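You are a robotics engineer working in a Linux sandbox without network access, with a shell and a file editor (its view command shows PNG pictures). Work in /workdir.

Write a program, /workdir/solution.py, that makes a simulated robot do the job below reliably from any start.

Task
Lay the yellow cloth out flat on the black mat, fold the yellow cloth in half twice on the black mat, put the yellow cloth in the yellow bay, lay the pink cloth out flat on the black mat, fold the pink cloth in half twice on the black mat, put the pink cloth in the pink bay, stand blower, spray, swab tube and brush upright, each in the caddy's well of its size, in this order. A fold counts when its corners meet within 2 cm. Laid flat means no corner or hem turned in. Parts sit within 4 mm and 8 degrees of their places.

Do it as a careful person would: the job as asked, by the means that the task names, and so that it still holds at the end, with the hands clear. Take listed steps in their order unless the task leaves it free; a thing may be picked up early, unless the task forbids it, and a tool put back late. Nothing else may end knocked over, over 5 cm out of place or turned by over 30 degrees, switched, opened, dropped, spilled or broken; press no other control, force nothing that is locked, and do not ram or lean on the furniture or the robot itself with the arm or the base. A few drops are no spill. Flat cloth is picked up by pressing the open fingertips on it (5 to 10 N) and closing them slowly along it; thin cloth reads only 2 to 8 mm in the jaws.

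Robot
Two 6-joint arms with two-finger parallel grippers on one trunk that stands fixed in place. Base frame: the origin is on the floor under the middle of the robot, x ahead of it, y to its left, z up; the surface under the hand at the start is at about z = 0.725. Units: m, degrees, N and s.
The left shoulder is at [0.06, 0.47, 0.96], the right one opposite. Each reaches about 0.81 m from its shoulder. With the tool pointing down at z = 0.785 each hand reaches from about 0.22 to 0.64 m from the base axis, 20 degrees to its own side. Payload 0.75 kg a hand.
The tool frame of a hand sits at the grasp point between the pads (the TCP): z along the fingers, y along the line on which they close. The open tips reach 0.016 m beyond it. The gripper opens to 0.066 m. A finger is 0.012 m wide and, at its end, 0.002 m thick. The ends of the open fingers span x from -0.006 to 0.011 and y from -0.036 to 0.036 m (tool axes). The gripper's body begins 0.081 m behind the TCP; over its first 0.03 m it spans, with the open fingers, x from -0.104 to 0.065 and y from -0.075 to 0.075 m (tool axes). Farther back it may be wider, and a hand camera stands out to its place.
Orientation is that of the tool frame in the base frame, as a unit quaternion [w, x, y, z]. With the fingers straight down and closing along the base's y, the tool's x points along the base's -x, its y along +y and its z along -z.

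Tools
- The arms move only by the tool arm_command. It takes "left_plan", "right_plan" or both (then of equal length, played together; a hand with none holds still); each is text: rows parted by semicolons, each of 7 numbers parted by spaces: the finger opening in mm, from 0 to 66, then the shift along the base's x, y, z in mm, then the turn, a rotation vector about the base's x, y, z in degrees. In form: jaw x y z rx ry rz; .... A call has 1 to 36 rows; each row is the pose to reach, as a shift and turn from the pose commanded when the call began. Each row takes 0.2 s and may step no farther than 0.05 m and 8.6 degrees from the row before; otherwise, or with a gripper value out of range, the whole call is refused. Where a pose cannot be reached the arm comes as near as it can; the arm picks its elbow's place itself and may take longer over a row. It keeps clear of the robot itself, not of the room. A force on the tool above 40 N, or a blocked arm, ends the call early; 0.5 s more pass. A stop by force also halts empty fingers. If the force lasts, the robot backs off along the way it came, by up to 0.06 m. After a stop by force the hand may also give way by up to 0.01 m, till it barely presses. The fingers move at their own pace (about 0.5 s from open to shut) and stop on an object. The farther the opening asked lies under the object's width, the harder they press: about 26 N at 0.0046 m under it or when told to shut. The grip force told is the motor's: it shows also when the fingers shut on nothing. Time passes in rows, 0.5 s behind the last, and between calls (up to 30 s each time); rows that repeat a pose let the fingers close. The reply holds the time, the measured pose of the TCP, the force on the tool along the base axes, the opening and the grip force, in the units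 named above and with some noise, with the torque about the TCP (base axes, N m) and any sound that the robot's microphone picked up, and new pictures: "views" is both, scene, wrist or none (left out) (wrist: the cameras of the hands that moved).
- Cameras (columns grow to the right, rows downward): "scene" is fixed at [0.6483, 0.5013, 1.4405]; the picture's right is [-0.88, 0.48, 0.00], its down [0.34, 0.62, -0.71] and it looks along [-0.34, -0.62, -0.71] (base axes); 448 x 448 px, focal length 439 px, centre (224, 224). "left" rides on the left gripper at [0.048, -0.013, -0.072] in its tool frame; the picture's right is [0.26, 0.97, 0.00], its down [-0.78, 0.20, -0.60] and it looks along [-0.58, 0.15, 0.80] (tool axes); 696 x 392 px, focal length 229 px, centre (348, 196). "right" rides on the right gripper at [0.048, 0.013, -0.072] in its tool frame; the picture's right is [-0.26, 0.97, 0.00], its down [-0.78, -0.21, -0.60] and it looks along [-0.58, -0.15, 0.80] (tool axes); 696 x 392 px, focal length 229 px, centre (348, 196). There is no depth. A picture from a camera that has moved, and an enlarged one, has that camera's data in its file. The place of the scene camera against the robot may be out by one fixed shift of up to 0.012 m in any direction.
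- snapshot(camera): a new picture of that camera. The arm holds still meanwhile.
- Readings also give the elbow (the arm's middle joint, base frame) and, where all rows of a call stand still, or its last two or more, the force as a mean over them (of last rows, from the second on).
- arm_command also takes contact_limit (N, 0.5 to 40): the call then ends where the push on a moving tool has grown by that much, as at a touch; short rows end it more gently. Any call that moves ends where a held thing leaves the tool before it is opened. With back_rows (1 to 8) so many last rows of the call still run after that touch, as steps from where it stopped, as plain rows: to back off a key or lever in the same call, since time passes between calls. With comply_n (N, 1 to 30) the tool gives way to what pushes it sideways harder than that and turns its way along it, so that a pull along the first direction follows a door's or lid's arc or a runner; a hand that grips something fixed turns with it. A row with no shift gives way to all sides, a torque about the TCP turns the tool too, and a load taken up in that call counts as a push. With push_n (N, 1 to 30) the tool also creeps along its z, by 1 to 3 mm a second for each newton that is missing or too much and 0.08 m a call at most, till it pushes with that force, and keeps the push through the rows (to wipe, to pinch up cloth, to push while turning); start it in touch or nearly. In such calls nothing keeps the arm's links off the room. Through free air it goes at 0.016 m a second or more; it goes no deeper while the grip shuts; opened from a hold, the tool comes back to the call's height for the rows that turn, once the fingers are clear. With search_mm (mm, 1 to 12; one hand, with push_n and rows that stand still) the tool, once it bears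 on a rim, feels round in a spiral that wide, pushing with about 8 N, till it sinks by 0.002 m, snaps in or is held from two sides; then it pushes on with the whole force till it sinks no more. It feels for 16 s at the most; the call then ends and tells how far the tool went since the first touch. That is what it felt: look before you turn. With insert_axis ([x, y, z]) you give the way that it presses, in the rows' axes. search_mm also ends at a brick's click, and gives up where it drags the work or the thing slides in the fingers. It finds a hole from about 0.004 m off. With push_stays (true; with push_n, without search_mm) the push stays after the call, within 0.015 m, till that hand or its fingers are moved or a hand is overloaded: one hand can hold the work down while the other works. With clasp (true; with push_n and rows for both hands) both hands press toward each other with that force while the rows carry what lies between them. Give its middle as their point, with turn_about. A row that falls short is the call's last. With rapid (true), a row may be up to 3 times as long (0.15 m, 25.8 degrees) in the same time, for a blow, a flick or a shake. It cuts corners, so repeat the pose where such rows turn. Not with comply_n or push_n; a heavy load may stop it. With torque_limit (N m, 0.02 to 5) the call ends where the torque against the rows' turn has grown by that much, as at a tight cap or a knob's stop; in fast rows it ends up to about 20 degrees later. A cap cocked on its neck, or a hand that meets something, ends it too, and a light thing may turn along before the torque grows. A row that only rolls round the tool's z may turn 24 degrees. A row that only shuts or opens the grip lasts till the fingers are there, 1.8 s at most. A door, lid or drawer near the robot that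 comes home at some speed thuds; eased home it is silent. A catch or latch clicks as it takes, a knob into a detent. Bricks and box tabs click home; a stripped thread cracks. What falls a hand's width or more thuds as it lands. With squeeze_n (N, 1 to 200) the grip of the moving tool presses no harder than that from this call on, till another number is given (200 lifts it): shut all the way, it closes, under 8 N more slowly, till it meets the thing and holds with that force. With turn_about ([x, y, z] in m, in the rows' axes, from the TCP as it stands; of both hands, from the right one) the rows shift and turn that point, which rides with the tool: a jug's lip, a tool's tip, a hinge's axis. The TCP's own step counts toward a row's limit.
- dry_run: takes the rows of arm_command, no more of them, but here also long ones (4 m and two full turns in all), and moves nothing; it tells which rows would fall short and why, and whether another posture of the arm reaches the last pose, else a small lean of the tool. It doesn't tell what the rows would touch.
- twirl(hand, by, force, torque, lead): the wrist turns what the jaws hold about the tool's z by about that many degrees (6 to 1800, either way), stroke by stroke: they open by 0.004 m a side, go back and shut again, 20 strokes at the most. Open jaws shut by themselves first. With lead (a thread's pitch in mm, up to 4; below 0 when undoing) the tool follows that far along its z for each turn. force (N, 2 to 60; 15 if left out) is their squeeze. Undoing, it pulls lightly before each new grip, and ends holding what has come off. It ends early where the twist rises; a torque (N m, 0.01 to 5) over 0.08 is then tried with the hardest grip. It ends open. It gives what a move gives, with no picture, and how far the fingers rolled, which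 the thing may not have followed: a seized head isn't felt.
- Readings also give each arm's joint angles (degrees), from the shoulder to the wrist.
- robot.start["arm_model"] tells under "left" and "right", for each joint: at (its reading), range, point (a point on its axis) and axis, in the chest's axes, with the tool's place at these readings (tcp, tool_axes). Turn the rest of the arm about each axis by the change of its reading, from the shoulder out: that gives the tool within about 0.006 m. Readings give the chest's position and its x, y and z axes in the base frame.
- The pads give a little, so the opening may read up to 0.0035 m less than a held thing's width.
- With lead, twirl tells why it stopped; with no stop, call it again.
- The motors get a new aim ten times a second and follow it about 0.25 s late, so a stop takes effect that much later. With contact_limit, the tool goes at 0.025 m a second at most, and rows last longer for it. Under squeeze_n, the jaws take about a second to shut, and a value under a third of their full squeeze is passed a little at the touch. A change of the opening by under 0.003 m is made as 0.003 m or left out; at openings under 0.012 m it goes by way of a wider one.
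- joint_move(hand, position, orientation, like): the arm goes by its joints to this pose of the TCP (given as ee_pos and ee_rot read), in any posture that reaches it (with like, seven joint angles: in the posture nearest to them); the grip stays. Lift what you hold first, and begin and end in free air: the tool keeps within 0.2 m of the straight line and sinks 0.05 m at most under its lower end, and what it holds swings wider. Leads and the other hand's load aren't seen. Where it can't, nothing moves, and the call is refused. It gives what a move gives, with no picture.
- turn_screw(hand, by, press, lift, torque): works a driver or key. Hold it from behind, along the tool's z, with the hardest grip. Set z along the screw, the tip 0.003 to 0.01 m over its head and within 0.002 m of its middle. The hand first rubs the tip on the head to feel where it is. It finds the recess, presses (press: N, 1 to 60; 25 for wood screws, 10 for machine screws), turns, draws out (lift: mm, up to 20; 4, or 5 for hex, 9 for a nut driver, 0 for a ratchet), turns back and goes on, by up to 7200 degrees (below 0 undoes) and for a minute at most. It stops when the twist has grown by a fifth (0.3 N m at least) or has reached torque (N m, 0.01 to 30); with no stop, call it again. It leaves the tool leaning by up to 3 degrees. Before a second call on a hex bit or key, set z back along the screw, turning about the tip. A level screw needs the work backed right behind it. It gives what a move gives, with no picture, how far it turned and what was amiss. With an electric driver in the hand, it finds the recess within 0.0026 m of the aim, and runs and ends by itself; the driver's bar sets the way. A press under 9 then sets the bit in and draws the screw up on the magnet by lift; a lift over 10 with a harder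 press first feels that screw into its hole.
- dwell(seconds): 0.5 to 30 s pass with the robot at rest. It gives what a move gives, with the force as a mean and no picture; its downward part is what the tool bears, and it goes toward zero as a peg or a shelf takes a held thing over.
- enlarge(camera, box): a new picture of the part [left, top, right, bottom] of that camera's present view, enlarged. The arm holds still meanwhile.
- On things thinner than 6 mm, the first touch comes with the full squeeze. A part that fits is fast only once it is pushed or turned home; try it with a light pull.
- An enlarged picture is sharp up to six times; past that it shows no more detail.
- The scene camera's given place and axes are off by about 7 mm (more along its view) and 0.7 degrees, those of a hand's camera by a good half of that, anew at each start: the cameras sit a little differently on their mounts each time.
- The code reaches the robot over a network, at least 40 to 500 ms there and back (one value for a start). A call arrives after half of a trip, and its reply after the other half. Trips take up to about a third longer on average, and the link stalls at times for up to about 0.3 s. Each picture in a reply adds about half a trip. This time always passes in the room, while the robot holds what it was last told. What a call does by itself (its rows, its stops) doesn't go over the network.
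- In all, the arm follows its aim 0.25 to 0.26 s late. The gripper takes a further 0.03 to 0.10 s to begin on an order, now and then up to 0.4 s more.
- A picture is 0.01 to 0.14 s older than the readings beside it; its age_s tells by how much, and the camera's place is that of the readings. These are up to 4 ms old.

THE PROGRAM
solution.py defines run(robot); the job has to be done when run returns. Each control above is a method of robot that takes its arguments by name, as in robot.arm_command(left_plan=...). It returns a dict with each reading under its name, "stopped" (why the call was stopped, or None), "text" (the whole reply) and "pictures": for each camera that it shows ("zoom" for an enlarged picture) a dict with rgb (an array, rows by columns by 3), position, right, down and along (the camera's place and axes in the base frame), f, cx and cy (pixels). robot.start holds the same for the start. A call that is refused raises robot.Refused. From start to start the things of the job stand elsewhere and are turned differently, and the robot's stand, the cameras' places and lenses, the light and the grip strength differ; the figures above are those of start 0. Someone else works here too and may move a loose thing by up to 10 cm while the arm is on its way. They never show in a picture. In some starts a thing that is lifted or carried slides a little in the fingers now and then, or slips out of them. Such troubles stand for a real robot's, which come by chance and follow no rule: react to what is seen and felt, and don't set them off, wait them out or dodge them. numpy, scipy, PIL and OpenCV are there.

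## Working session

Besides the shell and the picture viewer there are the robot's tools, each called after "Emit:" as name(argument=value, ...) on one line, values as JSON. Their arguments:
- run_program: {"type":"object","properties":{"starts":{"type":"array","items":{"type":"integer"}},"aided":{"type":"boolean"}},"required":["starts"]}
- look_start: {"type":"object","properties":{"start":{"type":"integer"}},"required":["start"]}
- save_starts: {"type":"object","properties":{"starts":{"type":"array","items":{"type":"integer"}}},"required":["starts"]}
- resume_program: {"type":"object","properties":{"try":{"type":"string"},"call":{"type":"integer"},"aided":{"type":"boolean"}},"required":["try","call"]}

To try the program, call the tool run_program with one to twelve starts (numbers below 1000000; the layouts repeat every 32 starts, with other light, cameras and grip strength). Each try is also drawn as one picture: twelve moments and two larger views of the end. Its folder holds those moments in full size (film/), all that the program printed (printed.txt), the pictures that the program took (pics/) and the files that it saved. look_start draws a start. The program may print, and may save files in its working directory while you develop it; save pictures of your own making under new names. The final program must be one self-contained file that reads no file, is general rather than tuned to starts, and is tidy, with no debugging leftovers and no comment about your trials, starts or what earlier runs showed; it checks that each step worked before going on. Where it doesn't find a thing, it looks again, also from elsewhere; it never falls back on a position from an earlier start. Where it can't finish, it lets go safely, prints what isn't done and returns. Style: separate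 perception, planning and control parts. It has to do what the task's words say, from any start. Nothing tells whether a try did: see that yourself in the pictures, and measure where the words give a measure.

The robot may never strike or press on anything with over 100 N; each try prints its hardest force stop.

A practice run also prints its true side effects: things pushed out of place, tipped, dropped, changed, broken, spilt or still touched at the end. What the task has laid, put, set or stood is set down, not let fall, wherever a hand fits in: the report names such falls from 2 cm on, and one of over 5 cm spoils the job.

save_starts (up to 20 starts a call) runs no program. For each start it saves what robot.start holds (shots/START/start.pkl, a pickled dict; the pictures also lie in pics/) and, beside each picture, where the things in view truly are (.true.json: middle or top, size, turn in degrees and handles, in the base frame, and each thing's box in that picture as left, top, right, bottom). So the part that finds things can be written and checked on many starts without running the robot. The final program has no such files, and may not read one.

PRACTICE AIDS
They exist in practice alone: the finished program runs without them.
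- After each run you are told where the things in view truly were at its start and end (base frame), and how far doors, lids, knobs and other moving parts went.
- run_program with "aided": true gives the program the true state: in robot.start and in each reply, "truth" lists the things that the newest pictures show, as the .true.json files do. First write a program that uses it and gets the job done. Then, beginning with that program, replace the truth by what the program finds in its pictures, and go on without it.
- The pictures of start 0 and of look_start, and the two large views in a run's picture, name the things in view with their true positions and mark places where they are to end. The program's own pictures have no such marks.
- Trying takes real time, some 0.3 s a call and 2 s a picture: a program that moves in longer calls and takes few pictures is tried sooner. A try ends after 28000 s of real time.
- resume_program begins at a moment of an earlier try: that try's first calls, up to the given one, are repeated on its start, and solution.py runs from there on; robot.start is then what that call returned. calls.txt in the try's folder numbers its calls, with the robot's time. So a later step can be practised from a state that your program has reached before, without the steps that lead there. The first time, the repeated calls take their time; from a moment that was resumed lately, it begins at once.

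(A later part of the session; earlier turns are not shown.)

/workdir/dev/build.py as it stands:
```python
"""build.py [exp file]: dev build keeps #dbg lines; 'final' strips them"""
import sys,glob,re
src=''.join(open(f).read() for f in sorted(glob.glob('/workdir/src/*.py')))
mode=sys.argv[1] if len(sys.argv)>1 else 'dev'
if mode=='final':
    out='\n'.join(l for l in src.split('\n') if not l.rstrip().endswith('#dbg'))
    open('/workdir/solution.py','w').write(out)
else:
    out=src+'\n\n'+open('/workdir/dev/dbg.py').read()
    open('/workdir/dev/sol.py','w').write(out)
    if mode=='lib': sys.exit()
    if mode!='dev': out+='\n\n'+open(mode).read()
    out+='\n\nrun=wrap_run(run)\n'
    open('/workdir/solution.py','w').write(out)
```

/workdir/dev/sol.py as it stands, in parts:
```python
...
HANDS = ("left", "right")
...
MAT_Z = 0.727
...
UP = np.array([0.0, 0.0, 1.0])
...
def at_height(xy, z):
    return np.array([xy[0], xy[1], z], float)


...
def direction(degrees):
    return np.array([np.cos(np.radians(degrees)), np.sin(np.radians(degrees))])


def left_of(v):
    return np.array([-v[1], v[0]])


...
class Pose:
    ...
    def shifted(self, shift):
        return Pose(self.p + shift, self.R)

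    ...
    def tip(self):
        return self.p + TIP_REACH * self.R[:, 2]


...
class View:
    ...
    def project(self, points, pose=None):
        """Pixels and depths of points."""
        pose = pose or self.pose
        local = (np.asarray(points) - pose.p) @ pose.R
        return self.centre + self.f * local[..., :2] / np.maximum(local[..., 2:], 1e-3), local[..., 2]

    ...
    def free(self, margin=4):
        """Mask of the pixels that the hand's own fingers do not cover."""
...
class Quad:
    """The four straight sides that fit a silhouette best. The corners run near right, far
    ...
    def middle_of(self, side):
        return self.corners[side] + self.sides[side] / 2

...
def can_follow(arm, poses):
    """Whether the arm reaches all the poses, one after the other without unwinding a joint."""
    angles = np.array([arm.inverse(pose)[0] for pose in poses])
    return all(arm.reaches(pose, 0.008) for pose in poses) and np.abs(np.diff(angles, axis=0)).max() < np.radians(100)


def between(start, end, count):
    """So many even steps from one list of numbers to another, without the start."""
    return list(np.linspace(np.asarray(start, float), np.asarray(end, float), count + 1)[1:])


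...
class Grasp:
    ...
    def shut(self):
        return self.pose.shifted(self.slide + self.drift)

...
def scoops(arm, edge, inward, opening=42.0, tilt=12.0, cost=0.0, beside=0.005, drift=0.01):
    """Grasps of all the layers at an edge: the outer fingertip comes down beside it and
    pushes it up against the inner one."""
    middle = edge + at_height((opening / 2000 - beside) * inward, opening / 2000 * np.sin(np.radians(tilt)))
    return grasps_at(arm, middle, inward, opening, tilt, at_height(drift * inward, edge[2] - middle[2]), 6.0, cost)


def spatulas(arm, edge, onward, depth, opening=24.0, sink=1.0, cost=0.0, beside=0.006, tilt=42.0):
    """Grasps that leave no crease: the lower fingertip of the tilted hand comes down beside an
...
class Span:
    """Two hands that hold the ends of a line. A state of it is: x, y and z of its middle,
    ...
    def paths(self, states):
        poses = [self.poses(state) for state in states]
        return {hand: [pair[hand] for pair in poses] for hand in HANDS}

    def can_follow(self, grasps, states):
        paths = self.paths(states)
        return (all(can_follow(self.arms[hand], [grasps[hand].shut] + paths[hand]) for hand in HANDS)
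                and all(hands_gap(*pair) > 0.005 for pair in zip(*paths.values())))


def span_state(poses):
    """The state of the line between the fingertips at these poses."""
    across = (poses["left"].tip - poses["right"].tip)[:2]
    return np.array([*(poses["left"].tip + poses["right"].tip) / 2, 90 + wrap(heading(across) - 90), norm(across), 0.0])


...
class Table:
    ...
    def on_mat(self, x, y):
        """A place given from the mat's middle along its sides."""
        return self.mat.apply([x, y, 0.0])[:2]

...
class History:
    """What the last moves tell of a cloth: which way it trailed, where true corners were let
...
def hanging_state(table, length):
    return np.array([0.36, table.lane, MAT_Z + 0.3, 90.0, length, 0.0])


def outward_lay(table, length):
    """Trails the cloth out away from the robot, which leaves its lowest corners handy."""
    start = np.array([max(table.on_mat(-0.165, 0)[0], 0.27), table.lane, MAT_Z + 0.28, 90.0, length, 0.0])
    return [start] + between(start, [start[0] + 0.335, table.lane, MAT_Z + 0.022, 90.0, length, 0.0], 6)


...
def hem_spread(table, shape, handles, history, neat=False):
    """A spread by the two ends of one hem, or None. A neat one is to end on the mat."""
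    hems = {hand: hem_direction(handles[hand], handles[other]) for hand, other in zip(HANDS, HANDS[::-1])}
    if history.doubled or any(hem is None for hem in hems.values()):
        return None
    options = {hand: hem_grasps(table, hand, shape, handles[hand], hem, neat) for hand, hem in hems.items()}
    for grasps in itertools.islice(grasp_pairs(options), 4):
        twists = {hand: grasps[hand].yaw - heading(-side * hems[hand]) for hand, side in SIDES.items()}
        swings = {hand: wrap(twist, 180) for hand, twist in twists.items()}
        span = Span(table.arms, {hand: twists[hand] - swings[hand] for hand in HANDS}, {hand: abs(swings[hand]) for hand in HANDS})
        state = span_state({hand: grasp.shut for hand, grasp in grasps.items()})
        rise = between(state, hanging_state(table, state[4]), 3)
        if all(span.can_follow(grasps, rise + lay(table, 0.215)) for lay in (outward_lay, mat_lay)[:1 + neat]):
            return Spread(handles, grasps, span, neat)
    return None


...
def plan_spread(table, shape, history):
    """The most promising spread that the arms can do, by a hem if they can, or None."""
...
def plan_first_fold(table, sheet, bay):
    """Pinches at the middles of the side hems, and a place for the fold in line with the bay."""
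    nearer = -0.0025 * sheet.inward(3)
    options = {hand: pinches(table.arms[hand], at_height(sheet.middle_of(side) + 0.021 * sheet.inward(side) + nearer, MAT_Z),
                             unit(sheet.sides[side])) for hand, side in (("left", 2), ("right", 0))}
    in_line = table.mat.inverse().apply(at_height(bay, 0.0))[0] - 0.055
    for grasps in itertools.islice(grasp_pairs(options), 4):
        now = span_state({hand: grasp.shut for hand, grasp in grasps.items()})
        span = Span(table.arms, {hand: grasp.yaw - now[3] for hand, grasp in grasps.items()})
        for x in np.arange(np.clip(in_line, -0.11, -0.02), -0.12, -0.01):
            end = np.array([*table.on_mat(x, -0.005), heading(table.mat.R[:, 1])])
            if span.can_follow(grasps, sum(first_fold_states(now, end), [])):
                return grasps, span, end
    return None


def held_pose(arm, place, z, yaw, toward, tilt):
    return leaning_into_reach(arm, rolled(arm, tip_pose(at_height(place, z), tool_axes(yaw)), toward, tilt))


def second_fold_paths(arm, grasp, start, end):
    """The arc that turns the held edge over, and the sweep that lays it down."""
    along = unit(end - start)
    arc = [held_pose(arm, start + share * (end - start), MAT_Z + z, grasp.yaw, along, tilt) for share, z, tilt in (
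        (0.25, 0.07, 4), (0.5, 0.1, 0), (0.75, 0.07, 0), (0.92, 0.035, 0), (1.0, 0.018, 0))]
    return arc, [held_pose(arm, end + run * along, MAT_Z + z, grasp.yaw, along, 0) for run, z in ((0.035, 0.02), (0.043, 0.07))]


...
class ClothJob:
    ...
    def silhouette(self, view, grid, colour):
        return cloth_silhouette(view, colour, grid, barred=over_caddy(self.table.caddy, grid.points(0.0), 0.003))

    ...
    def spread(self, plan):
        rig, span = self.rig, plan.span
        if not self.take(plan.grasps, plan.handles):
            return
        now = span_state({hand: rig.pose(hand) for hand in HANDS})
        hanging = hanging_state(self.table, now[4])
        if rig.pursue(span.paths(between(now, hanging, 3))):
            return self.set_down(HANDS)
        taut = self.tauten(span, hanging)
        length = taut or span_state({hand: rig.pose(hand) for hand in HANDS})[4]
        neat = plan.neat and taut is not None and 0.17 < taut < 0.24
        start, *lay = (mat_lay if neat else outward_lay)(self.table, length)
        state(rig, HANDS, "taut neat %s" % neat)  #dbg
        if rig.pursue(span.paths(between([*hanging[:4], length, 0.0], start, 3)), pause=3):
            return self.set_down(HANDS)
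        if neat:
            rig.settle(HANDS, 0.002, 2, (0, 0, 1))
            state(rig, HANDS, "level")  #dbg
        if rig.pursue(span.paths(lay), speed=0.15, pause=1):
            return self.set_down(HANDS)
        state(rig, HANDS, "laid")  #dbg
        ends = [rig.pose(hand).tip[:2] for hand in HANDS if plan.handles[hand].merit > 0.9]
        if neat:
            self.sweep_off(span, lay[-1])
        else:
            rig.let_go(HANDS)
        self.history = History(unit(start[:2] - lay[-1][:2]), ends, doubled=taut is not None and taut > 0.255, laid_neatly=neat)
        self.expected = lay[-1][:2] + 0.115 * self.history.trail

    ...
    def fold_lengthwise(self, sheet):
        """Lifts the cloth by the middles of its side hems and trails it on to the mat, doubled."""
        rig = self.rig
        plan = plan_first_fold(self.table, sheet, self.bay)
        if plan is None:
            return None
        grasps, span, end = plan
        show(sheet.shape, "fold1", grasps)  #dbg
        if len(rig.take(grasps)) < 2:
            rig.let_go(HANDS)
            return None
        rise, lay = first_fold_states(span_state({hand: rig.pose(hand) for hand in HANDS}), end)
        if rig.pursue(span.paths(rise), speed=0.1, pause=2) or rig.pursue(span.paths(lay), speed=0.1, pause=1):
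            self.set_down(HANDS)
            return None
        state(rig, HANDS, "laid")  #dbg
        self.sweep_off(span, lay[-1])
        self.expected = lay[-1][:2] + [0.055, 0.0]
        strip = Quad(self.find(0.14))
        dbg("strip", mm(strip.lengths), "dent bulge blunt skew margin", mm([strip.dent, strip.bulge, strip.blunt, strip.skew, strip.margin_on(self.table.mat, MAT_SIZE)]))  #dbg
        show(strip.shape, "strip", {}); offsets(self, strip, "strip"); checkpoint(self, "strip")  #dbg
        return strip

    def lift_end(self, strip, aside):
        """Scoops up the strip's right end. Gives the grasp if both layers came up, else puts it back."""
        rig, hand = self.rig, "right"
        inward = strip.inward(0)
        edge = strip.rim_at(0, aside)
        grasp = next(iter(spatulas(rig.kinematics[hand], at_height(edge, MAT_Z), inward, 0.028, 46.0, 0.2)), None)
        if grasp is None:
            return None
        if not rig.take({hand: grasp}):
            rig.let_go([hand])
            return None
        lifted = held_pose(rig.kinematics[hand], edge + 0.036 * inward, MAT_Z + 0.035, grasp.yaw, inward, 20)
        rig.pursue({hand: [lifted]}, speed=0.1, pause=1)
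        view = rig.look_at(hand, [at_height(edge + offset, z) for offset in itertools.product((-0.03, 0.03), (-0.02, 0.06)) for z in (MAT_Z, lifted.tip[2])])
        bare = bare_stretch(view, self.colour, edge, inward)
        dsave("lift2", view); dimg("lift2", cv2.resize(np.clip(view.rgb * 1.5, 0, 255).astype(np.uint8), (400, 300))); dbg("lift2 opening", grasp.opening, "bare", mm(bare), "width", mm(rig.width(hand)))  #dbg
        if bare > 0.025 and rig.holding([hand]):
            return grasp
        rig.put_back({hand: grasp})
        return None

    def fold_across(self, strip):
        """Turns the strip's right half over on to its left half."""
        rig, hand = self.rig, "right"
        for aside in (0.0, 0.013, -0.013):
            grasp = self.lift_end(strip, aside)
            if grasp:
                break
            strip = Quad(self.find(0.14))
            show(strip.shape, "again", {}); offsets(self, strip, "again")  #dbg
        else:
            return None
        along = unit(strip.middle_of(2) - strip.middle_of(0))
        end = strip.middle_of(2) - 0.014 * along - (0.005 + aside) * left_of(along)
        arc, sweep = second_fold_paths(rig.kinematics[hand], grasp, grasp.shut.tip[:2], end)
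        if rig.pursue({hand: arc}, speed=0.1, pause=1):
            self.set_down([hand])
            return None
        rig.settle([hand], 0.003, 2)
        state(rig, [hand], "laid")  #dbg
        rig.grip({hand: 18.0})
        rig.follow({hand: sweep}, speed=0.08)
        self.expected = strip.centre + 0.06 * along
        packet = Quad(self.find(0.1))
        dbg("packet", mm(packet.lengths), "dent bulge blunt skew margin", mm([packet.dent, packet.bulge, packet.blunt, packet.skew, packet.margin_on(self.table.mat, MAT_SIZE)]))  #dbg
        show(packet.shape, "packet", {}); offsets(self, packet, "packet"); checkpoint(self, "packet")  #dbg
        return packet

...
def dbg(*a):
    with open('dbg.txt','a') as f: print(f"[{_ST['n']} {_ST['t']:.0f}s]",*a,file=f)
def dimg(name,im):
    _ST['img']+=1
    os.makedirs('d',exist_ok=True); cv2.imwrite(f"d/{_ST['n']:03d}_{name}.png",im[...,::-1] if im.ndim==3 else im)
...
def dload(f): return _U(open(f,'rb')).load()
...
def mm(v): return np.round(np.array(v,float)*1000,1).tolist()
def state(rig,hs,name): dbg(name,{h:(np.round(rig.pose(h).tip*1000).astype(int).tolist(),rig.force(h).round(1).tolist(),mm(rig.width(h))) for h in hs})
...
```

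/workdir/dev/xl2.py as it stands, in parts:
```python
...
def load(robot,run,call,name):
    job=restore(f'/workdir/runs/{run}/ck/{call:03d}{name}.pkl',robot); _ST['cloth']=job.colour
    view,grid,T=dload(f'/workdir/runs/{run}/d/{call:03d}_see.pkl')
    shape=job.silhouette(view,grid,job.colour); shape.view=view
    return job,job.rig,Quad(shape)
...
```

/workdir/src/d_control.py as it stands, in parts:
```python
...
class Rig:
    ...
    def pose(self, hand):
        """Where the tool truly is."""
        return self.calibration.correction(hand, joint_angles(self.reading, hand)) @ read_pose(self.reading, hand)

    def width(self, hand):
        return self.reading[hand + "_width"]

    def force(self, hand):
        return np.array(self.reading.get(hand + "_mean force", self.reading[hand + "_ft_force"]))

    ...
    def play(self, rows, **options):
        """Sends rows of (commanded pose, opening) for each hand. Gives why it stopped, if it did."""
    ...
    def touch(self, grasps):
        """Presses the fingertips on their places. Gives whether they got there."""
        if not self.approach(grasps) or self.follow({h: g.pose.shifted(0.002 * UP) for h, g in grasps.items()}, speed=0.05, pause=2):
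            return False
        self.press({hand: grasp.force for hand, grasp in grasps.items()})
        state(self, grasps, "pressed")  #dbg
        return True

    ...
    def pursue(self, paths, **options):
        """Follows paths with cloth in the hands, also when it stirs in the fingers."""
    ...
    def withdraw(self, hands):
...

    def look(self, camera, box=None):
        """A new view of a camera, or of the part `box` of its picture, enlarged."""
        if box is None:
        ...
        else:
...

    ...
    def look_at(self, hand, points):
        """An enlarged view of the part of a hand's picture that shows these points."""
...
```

```bash
cd /workdir; cat > dev/ed.py <<'EOF'
P='/workdir/src/c_planning2.py'; C='/workdir/src/d_control.py'; J='/workdir/src/e_job2.py'; B='/workdir/src/b_perception2.py'; A='/workdir/src/a_geometry.py'
def sub(f,a,b,n=1):
    s=open(f).read(); assert s.count(a)>=1,(f,a); open(f,'w').write(s.replace(a,b,n))
def cut(f,a,b,new=''):
    s=open(f).read(); i=s.index(a); j=s.index(b,i); open(f,'w').write(s[:i]+new+s[j:])
EOF
python3 - <<'EOF'
exec(open('/workdir/dev/ed.py').read())
sub(P,'''def outward_lay(table, length):''','''def rise(table, poses, neat=False):
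    """The states from where the hands took hold up to where the cloth hangs free."""
    now = span_state(poses) + [0, 0, 0, 0, 0, 45 * neat]
    return between(now, hanging_state(table, now[4]), 4)


def outward_lay(table, length):''')
sub(P,'''        state = span_state({hand: grasp.shut for hand, grasp in grasps.items()})
        rise = between(state, hanging_state(table, state[4]), 3)
        if all(span.can_follow(grasps, rise + lay(table, 0.215))''','''        up = rise(table, {hand: grasp.shut for hand, grasp in grasps.items()}, neat)
        if all(span.can_follow(grasps, up + lay(table, 0.215))''')
sub(P,'''        state = span_state({hand: grasp.shut for hand, grasp in grasps.items()})
        span = Span(table.arms, {hand: grasp.yaw - state[3] for hand, grasp in grasps.items()})
        if span.can_follow(grasps, between(state, hanging_state(table, state[4]), 3) + outward_lay(table, state[4])):''','''        shut = {hand: grasp.shut for hand, grasp in grasps.items()}
        _, _, _, bearing, length, _ = span_state(shut)
        span = Span(table.arms, {hand: grasp.yaw - bearing for hand, grasp in grasps.items()})
        if span.can_follow(grasps, rise(table, shut) + outward_lay(table, length)):''')
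sub(J,'''        now = span_state({hand: rig.pose(hand) for hand in HANDS})
        hanging = hanging_state(self.table, now[4])
        if rig.pursue(span.paths(between(now, hanging, 3))):''','''        *up, hanging = rise(self.table, {hand: rig.pose(hand) for hand in HANDS}, plan.neat)
        if rig.pursue(span.paths([*up, hanging])):''')
sub(J,"rise, lay = first_fold_states","up, lay = first_fold_states")
sub(J,"span.paths(rise), speed=0.1, pause=2","span.paths(up), speed=0.1, pause=2")
EOF
cat > dev/x39.py <<'EOF'
exec(open('/workdir/dev/xl3.py').read())
def run(robot):
    job,rig,sheet=load(robot,'057_start403',155,'flat'); job.history=History(); h='right'; arm=rig.kinematics[h]
    strip=job.fold_lengthwise(sheet)
    for x,y,op,tilt in ((0.53,-0.10,46.,42),(0.53,-0.23,46.,42),(0.53,-0.23,24.,42),(0.53,-0.2,24.,42),(0.53,-0.10,24.,42),(0.53,-0.10,24.,1)):
        g=spatulas(arm,np.array([x,y,MAT_Z]),direction(90),0.028,op,0.2,tilt=tilt)[0]; zs=[]
        rig.touch({h:g})
        for k in range(3):
            p=rig.pose(h); low=p.tip-np.sign(p.R[2,1])*p.R[:,1]*(rig.width(h)/2+0.003); zs.append((mm(low[2]),float(rig.force(h)[2])))
            rig.play({h:[(rig.commanded[h].shifted(-0.003*UP),rig.jaw[h])]*3})
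        dbg('CONTACT',x,y,op,tilt,zs)
        if y<-0.22 and op>40:
            v=rig.look_at('left',np.array(list(itertools.product((0.4,0.65),(-0.42,-0.2),(0.72,0.85))))) if 0 else None
            s=rig.look('scene'); px=s.project(np.array(list(itertools.product((0.42,0.62),(-0.42,-0.2),(0.72,0.85)))))[0]; dimg('scene',rig.look('scene',[*px.min(0),*px.max(0)]).rgb)
        rig.withdraw([h])
EOF
python3 dev/build.py dev/x39.py; cat > /tmp/t.py <<'EOF'
exec(open('/workdir/dev/sol.py').read())
job,n,T=dload('/workdir/runs/057_start403/ck/155flat.pkl'); table=job.table
for f in ('175','214','195','239'):
    view,grid,T=dload(f'/workdir/runs/068_start403/d/{f}_see.pkl'); S=job.silhouette(view,grid,'yellow'); t=time.time(); p=plan_spread(table,S,History()); print(f,p.neat,p.span.twists,p.span.pitches,time.time()-t)
for x,y,op,tilt in ((0.53,-0.10,46.,42),(0.53,-0.23,46.,42),(0.53,-0.23,24.,42),(0.53,-0.2,24.,42),(0.53,-0.10,24.,42),(0.53,-0.10,24.,1)):
    print(len(spatulas(table.arms['right'],np.array([x,y,MAT_Z]),direction(90),0.028,op,0.2,tilt=tilt)))
EOF
python3 /tmp/t.py
```

```text
175 True {'left': np.float64(-180.0), 'right': np.float64(0.0)} {'left': np.float64(24.0), 'right': np.float64(0.0)} 0.09555864334106445
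214 True {'left': np.float64(-180.0), 'right': np.float64(0.0)} {'left': np.float64(12.0), 'right': np.float64(12.0)} 0.15690112113952637
195 False {'left': np.float64(-180.0), 'right': np.float64(0.0)} {'left': np.float64(0.0), 'right': np.float64(0.0)} 0.2682225704193115
239 False {'left': np.float64(-180.0), 'right': np.float64(0.0)} {'left': np.float64(0.0), 'right': np.float64(0.0)} 0.2918095588684082
1
2
2
2
1
0
```

```bash
cd /workdir; sed -i 's/(0.53,-0.10,24.,1))/(0.51,-0.2,24.,1))/' dev/x39.py; python3 dev/build.py dev/x39.py
```

```text
(no output)
```

Emit:
resume_program(try="057_start403", call=155, aided=true)

```text
start 403: the program ran to its end; ended at 381 s after 80 calls; force stops 0; side effects: none; picture: runs/070_start403/film.png
truly, at the start (base frame, m): yellow cloth middle [0.483, 0.14, 0.74], its own corners [[0.381, 0.099, 0.726], [0.451, 0.147, 0.726], [0.557, 0.076, 0.727], [0.478, 0.23, 0.727]], 29% lying open; black mat top [0.45, -0.1, 0.727], turned -90.0 degrees; yellow bay top [0.396, -0.37, 0.729], turned -90.0 degrees; pink cloth middle [0.42, 0.263, 0.741], its own corners [[0.429, 0.337, 0.726], [0.504, 0.282, 0.726], [0.403, 0.32, 0.729], [0.329, 0.294, 0.726]], 27% lying open; pink bay top [0.564, -0.37, 0.729], turned -90.0 degrees; air blower middle [0.517, -0.611, 0.777], turned -146.0 degrees; screen spray middle [0.415, -0.595, 0.777], turned 68.0 degrees; swab tube middle [0.66, -0.566, 0.764], turned -39.0 degrees; dusting brush middle [0.524, -0.548, 0.769], turned -63.0 degrees; cleaning caddy middle [0.48, -0.396, 0.739], turned -90.0 degrees
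truly, at the end (base frame, m): yellow cloth middle [0.396, -0.103, 0.73], its own corners [[0.455, -0.229, 0.739], [0.456, 0.023, 0.732], [0.456, 0.025, 0.728], [0.449, -0.232, 0.734]], 50% lying open; black mat top [0.45, -0.1, 0.727], turned -90.0 degrees; yellow bay top [0.396, -0.37, 0.729], turned -90.0 degrees; pink cloth middle [0.42, 0.263, 0.741], its own corners [[0.429, 0.337, 0.726], [0.504, 0.282, 0.726], [0.403, 0.32, 0.729], [0.329, 0.294, 0.726]], 27% lying open; pink bay top [0.564, -0.37, 0.729], turned -90.0 degrees; air blower middle [0.517, -0.611, 0.777], turned -146.0 degrees; screen spray middle [0.415, -0.595, 0.777], turned 68.0 degrees; swab tube middle [0.66, -0.566, 0.764], turned -39.0 degrees; dusting brush middle [0.524, -0.548, 0.769], turned -63.0 degrees; cleaning caddy middle [0.48, -0.396, 0.739], turned -90.0 degrees; array drive middle [0.365, 0.501, 0.783], turned -90.0 degrees; array drive middle [0.365, 0.473, 0.783], turned -90.0 degrees; array drive middle [0.365, 0.529, 0.783], turned -90.0 degrees; array drive middle [0.365, 0.557, 0.783], turned -90.0 degrees; drive rack middle [0.365, 0.515, 0.74], turned -90.0 degrees; memory module middle [0.484, 0.459, 0.748], turned -90.0 degrees
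```

```bash
cd /workdir; grep -E "CONTACT|PAIRS|Error" runs/070_start403/dbg.txt | cut -c1-220; ls runs/070_start403/d
```

```text
[172 301s] PAIRS [[0, -2, 4], [6, 3, 5]]
[184 318s] CONTACT 0.53 -0.1 46.0 42 [(726.7, 3.82), (726.8, 7.67), (726.6, 10.52)]
[194 331s] CONTACT 0.53 -0.23 46.0 42 [(729.5, 4.05), (729.0, 6.55), (728.7, 8.85)]
[203 340s] CONTACT 0.53 -0.23 24.0 42 [(729.9, 2.87), (729.4, 6.28), (729.0, 8.45)]
[211 350s] CONTACT 0.53 -0.2 24.0 42 [(727.1, 3.74), (726.9, 6.79), (726.8, 11.66)]
[224 366s] CONTACT 0.53 -0.1 24.0 42 [(726.9, 4.74), (726.9, 6.96), (726.5, 10.44)]
[234 380s] CONTACT 0.51 -0.2 24.0 1 [(727.4, 4.81), (727.3, 8.41), (727.2, 13.27)]
155_fold1.png
172_see.pkl
172_strip.png
196_scene.png
```

```bash
cd /workdir; python3 - <<'EOF'
exec(open('/workdir/dev/ed.py').read())
sub(P,"table.on_mat(x, -0.005)","table.on_mat(x, 0.016)")
sub(J,"inward, 0.028, 46.0, 0.2)","inward, 0.028, sink=0.3)")
sub(J,'''        """Scoops up the strip's right end. Gives the grasp if both layers came up, else puts it back."""''','''        """Lifts the strip's right end. Gives the grasp and where it shut if both layers came up,
        else puts the end back."""''')
sub(J,'''        lifted = held_pose(''','''        held = rig.pose(hand).tip[:2]
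        lifted = held_pose(''')
sub(J,'''            return grasp
        rig.put_back''','''            return grasp, held
        rig.put_back''')
sub(J,'''            grasp = self.lift_end(strip, aside)
            if grasp:
                break''','''            hold = self.lift_end(strip, aside)
            if hold:
                break''')
sub(J,'''        end = strip.middle_of(2) - 0.014 * along - (0.005 + aside) * left_of(along)
        arc, sweep = second_fold_paths(rig.kinematics[hand], grasp, grasp.shut.tip[:2], end)''','''        grasp, held = hold
        end = strip.middle_of(2) - 0.021 * along + (held - strip.middle_of(0)) @ left_of(along) * left_of(along)
        dbg("fold2 held", mm(held - strip.middle_of(0)), "end", mm(end))  #dbg
        arc, sweep = second_fold_paths(rig.kinematics[hand], grasp, held, end)''')
EOF
cat dev/x34.py; python3 dev/build.py dev/x34.py;  cat > /tmp/t.py <<'EOF'
exec(open('/workdir/dev/sol.py').read())
import glob
for f in sorted(glob.glob('/workdir/runs/06[45]*/ck/*flat.pkl')):
    job,n,T=dload(f); table=job.table
    fs=sorted(glob.glob(f.split('/ck')[0]+'/d/*_see.pkl')); fs=[x for x in fs if int(x.split('/')[-1][:3])<=n]
    view,grid,T=dload(fs[-1]); q=Quad(job.silhouette(view,grid,job.colour)); p=plan_first_fold(table,q,job.bay)
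    print(f.split('/')[3],job.colour,mm(table.mat.p[:2]),mm(table.caddy.p[:2]),p and mm(p[2][:2]), p and len(spatulas(table.arms['right'],at_height(p[2][:2]+[0.058,-0.127],MAT_Z),direction(90),0.028,sink=0.3)))
EOF
python3 /tmp/t.py
```

```text
def run(robot):
    rig=Rig(robot); calibrate(rig); ClothJob.MOVES=14
    for colour in ('yellow','pink'):
        try: ClothJob(rig,colour).do()
        except Unfinished as e: dbg('UNFINISHED',e); break
065_start501 yellow [401.7, -150.7] [434.0, -420.8] [293.1, -135.4] 2
065_start501 pink [401.7, -150.7] [434.0, -420.8] [381.6, -134.8] 2
065_start502 yellow [446.9, -97.1] [478.5, -366.7] [337.0, -82.1] 2
065_start507 yellow [444.5, -102.3] [473.0, -371.9] [335.3, -85.9] 2
065_start507 yellow [444.5, -102.3] [473.0, -371.9] [335.3, -85.9] 2
065_start507 pink [444.5, -102.3] [473.0, -371.9] [424.6, -86.2] 2
065_start508 yellow [447.4, -103.2] [477.9, -372.9] [337.7, -87.7] 2
065_start509 yellow [401.3, -147.1] [434.7, -416.8] [292.9, -132.2] 2
065_start509 pink [401.3, -147.1] [434.7, -416.8] [381.1, -131.3] 2
```

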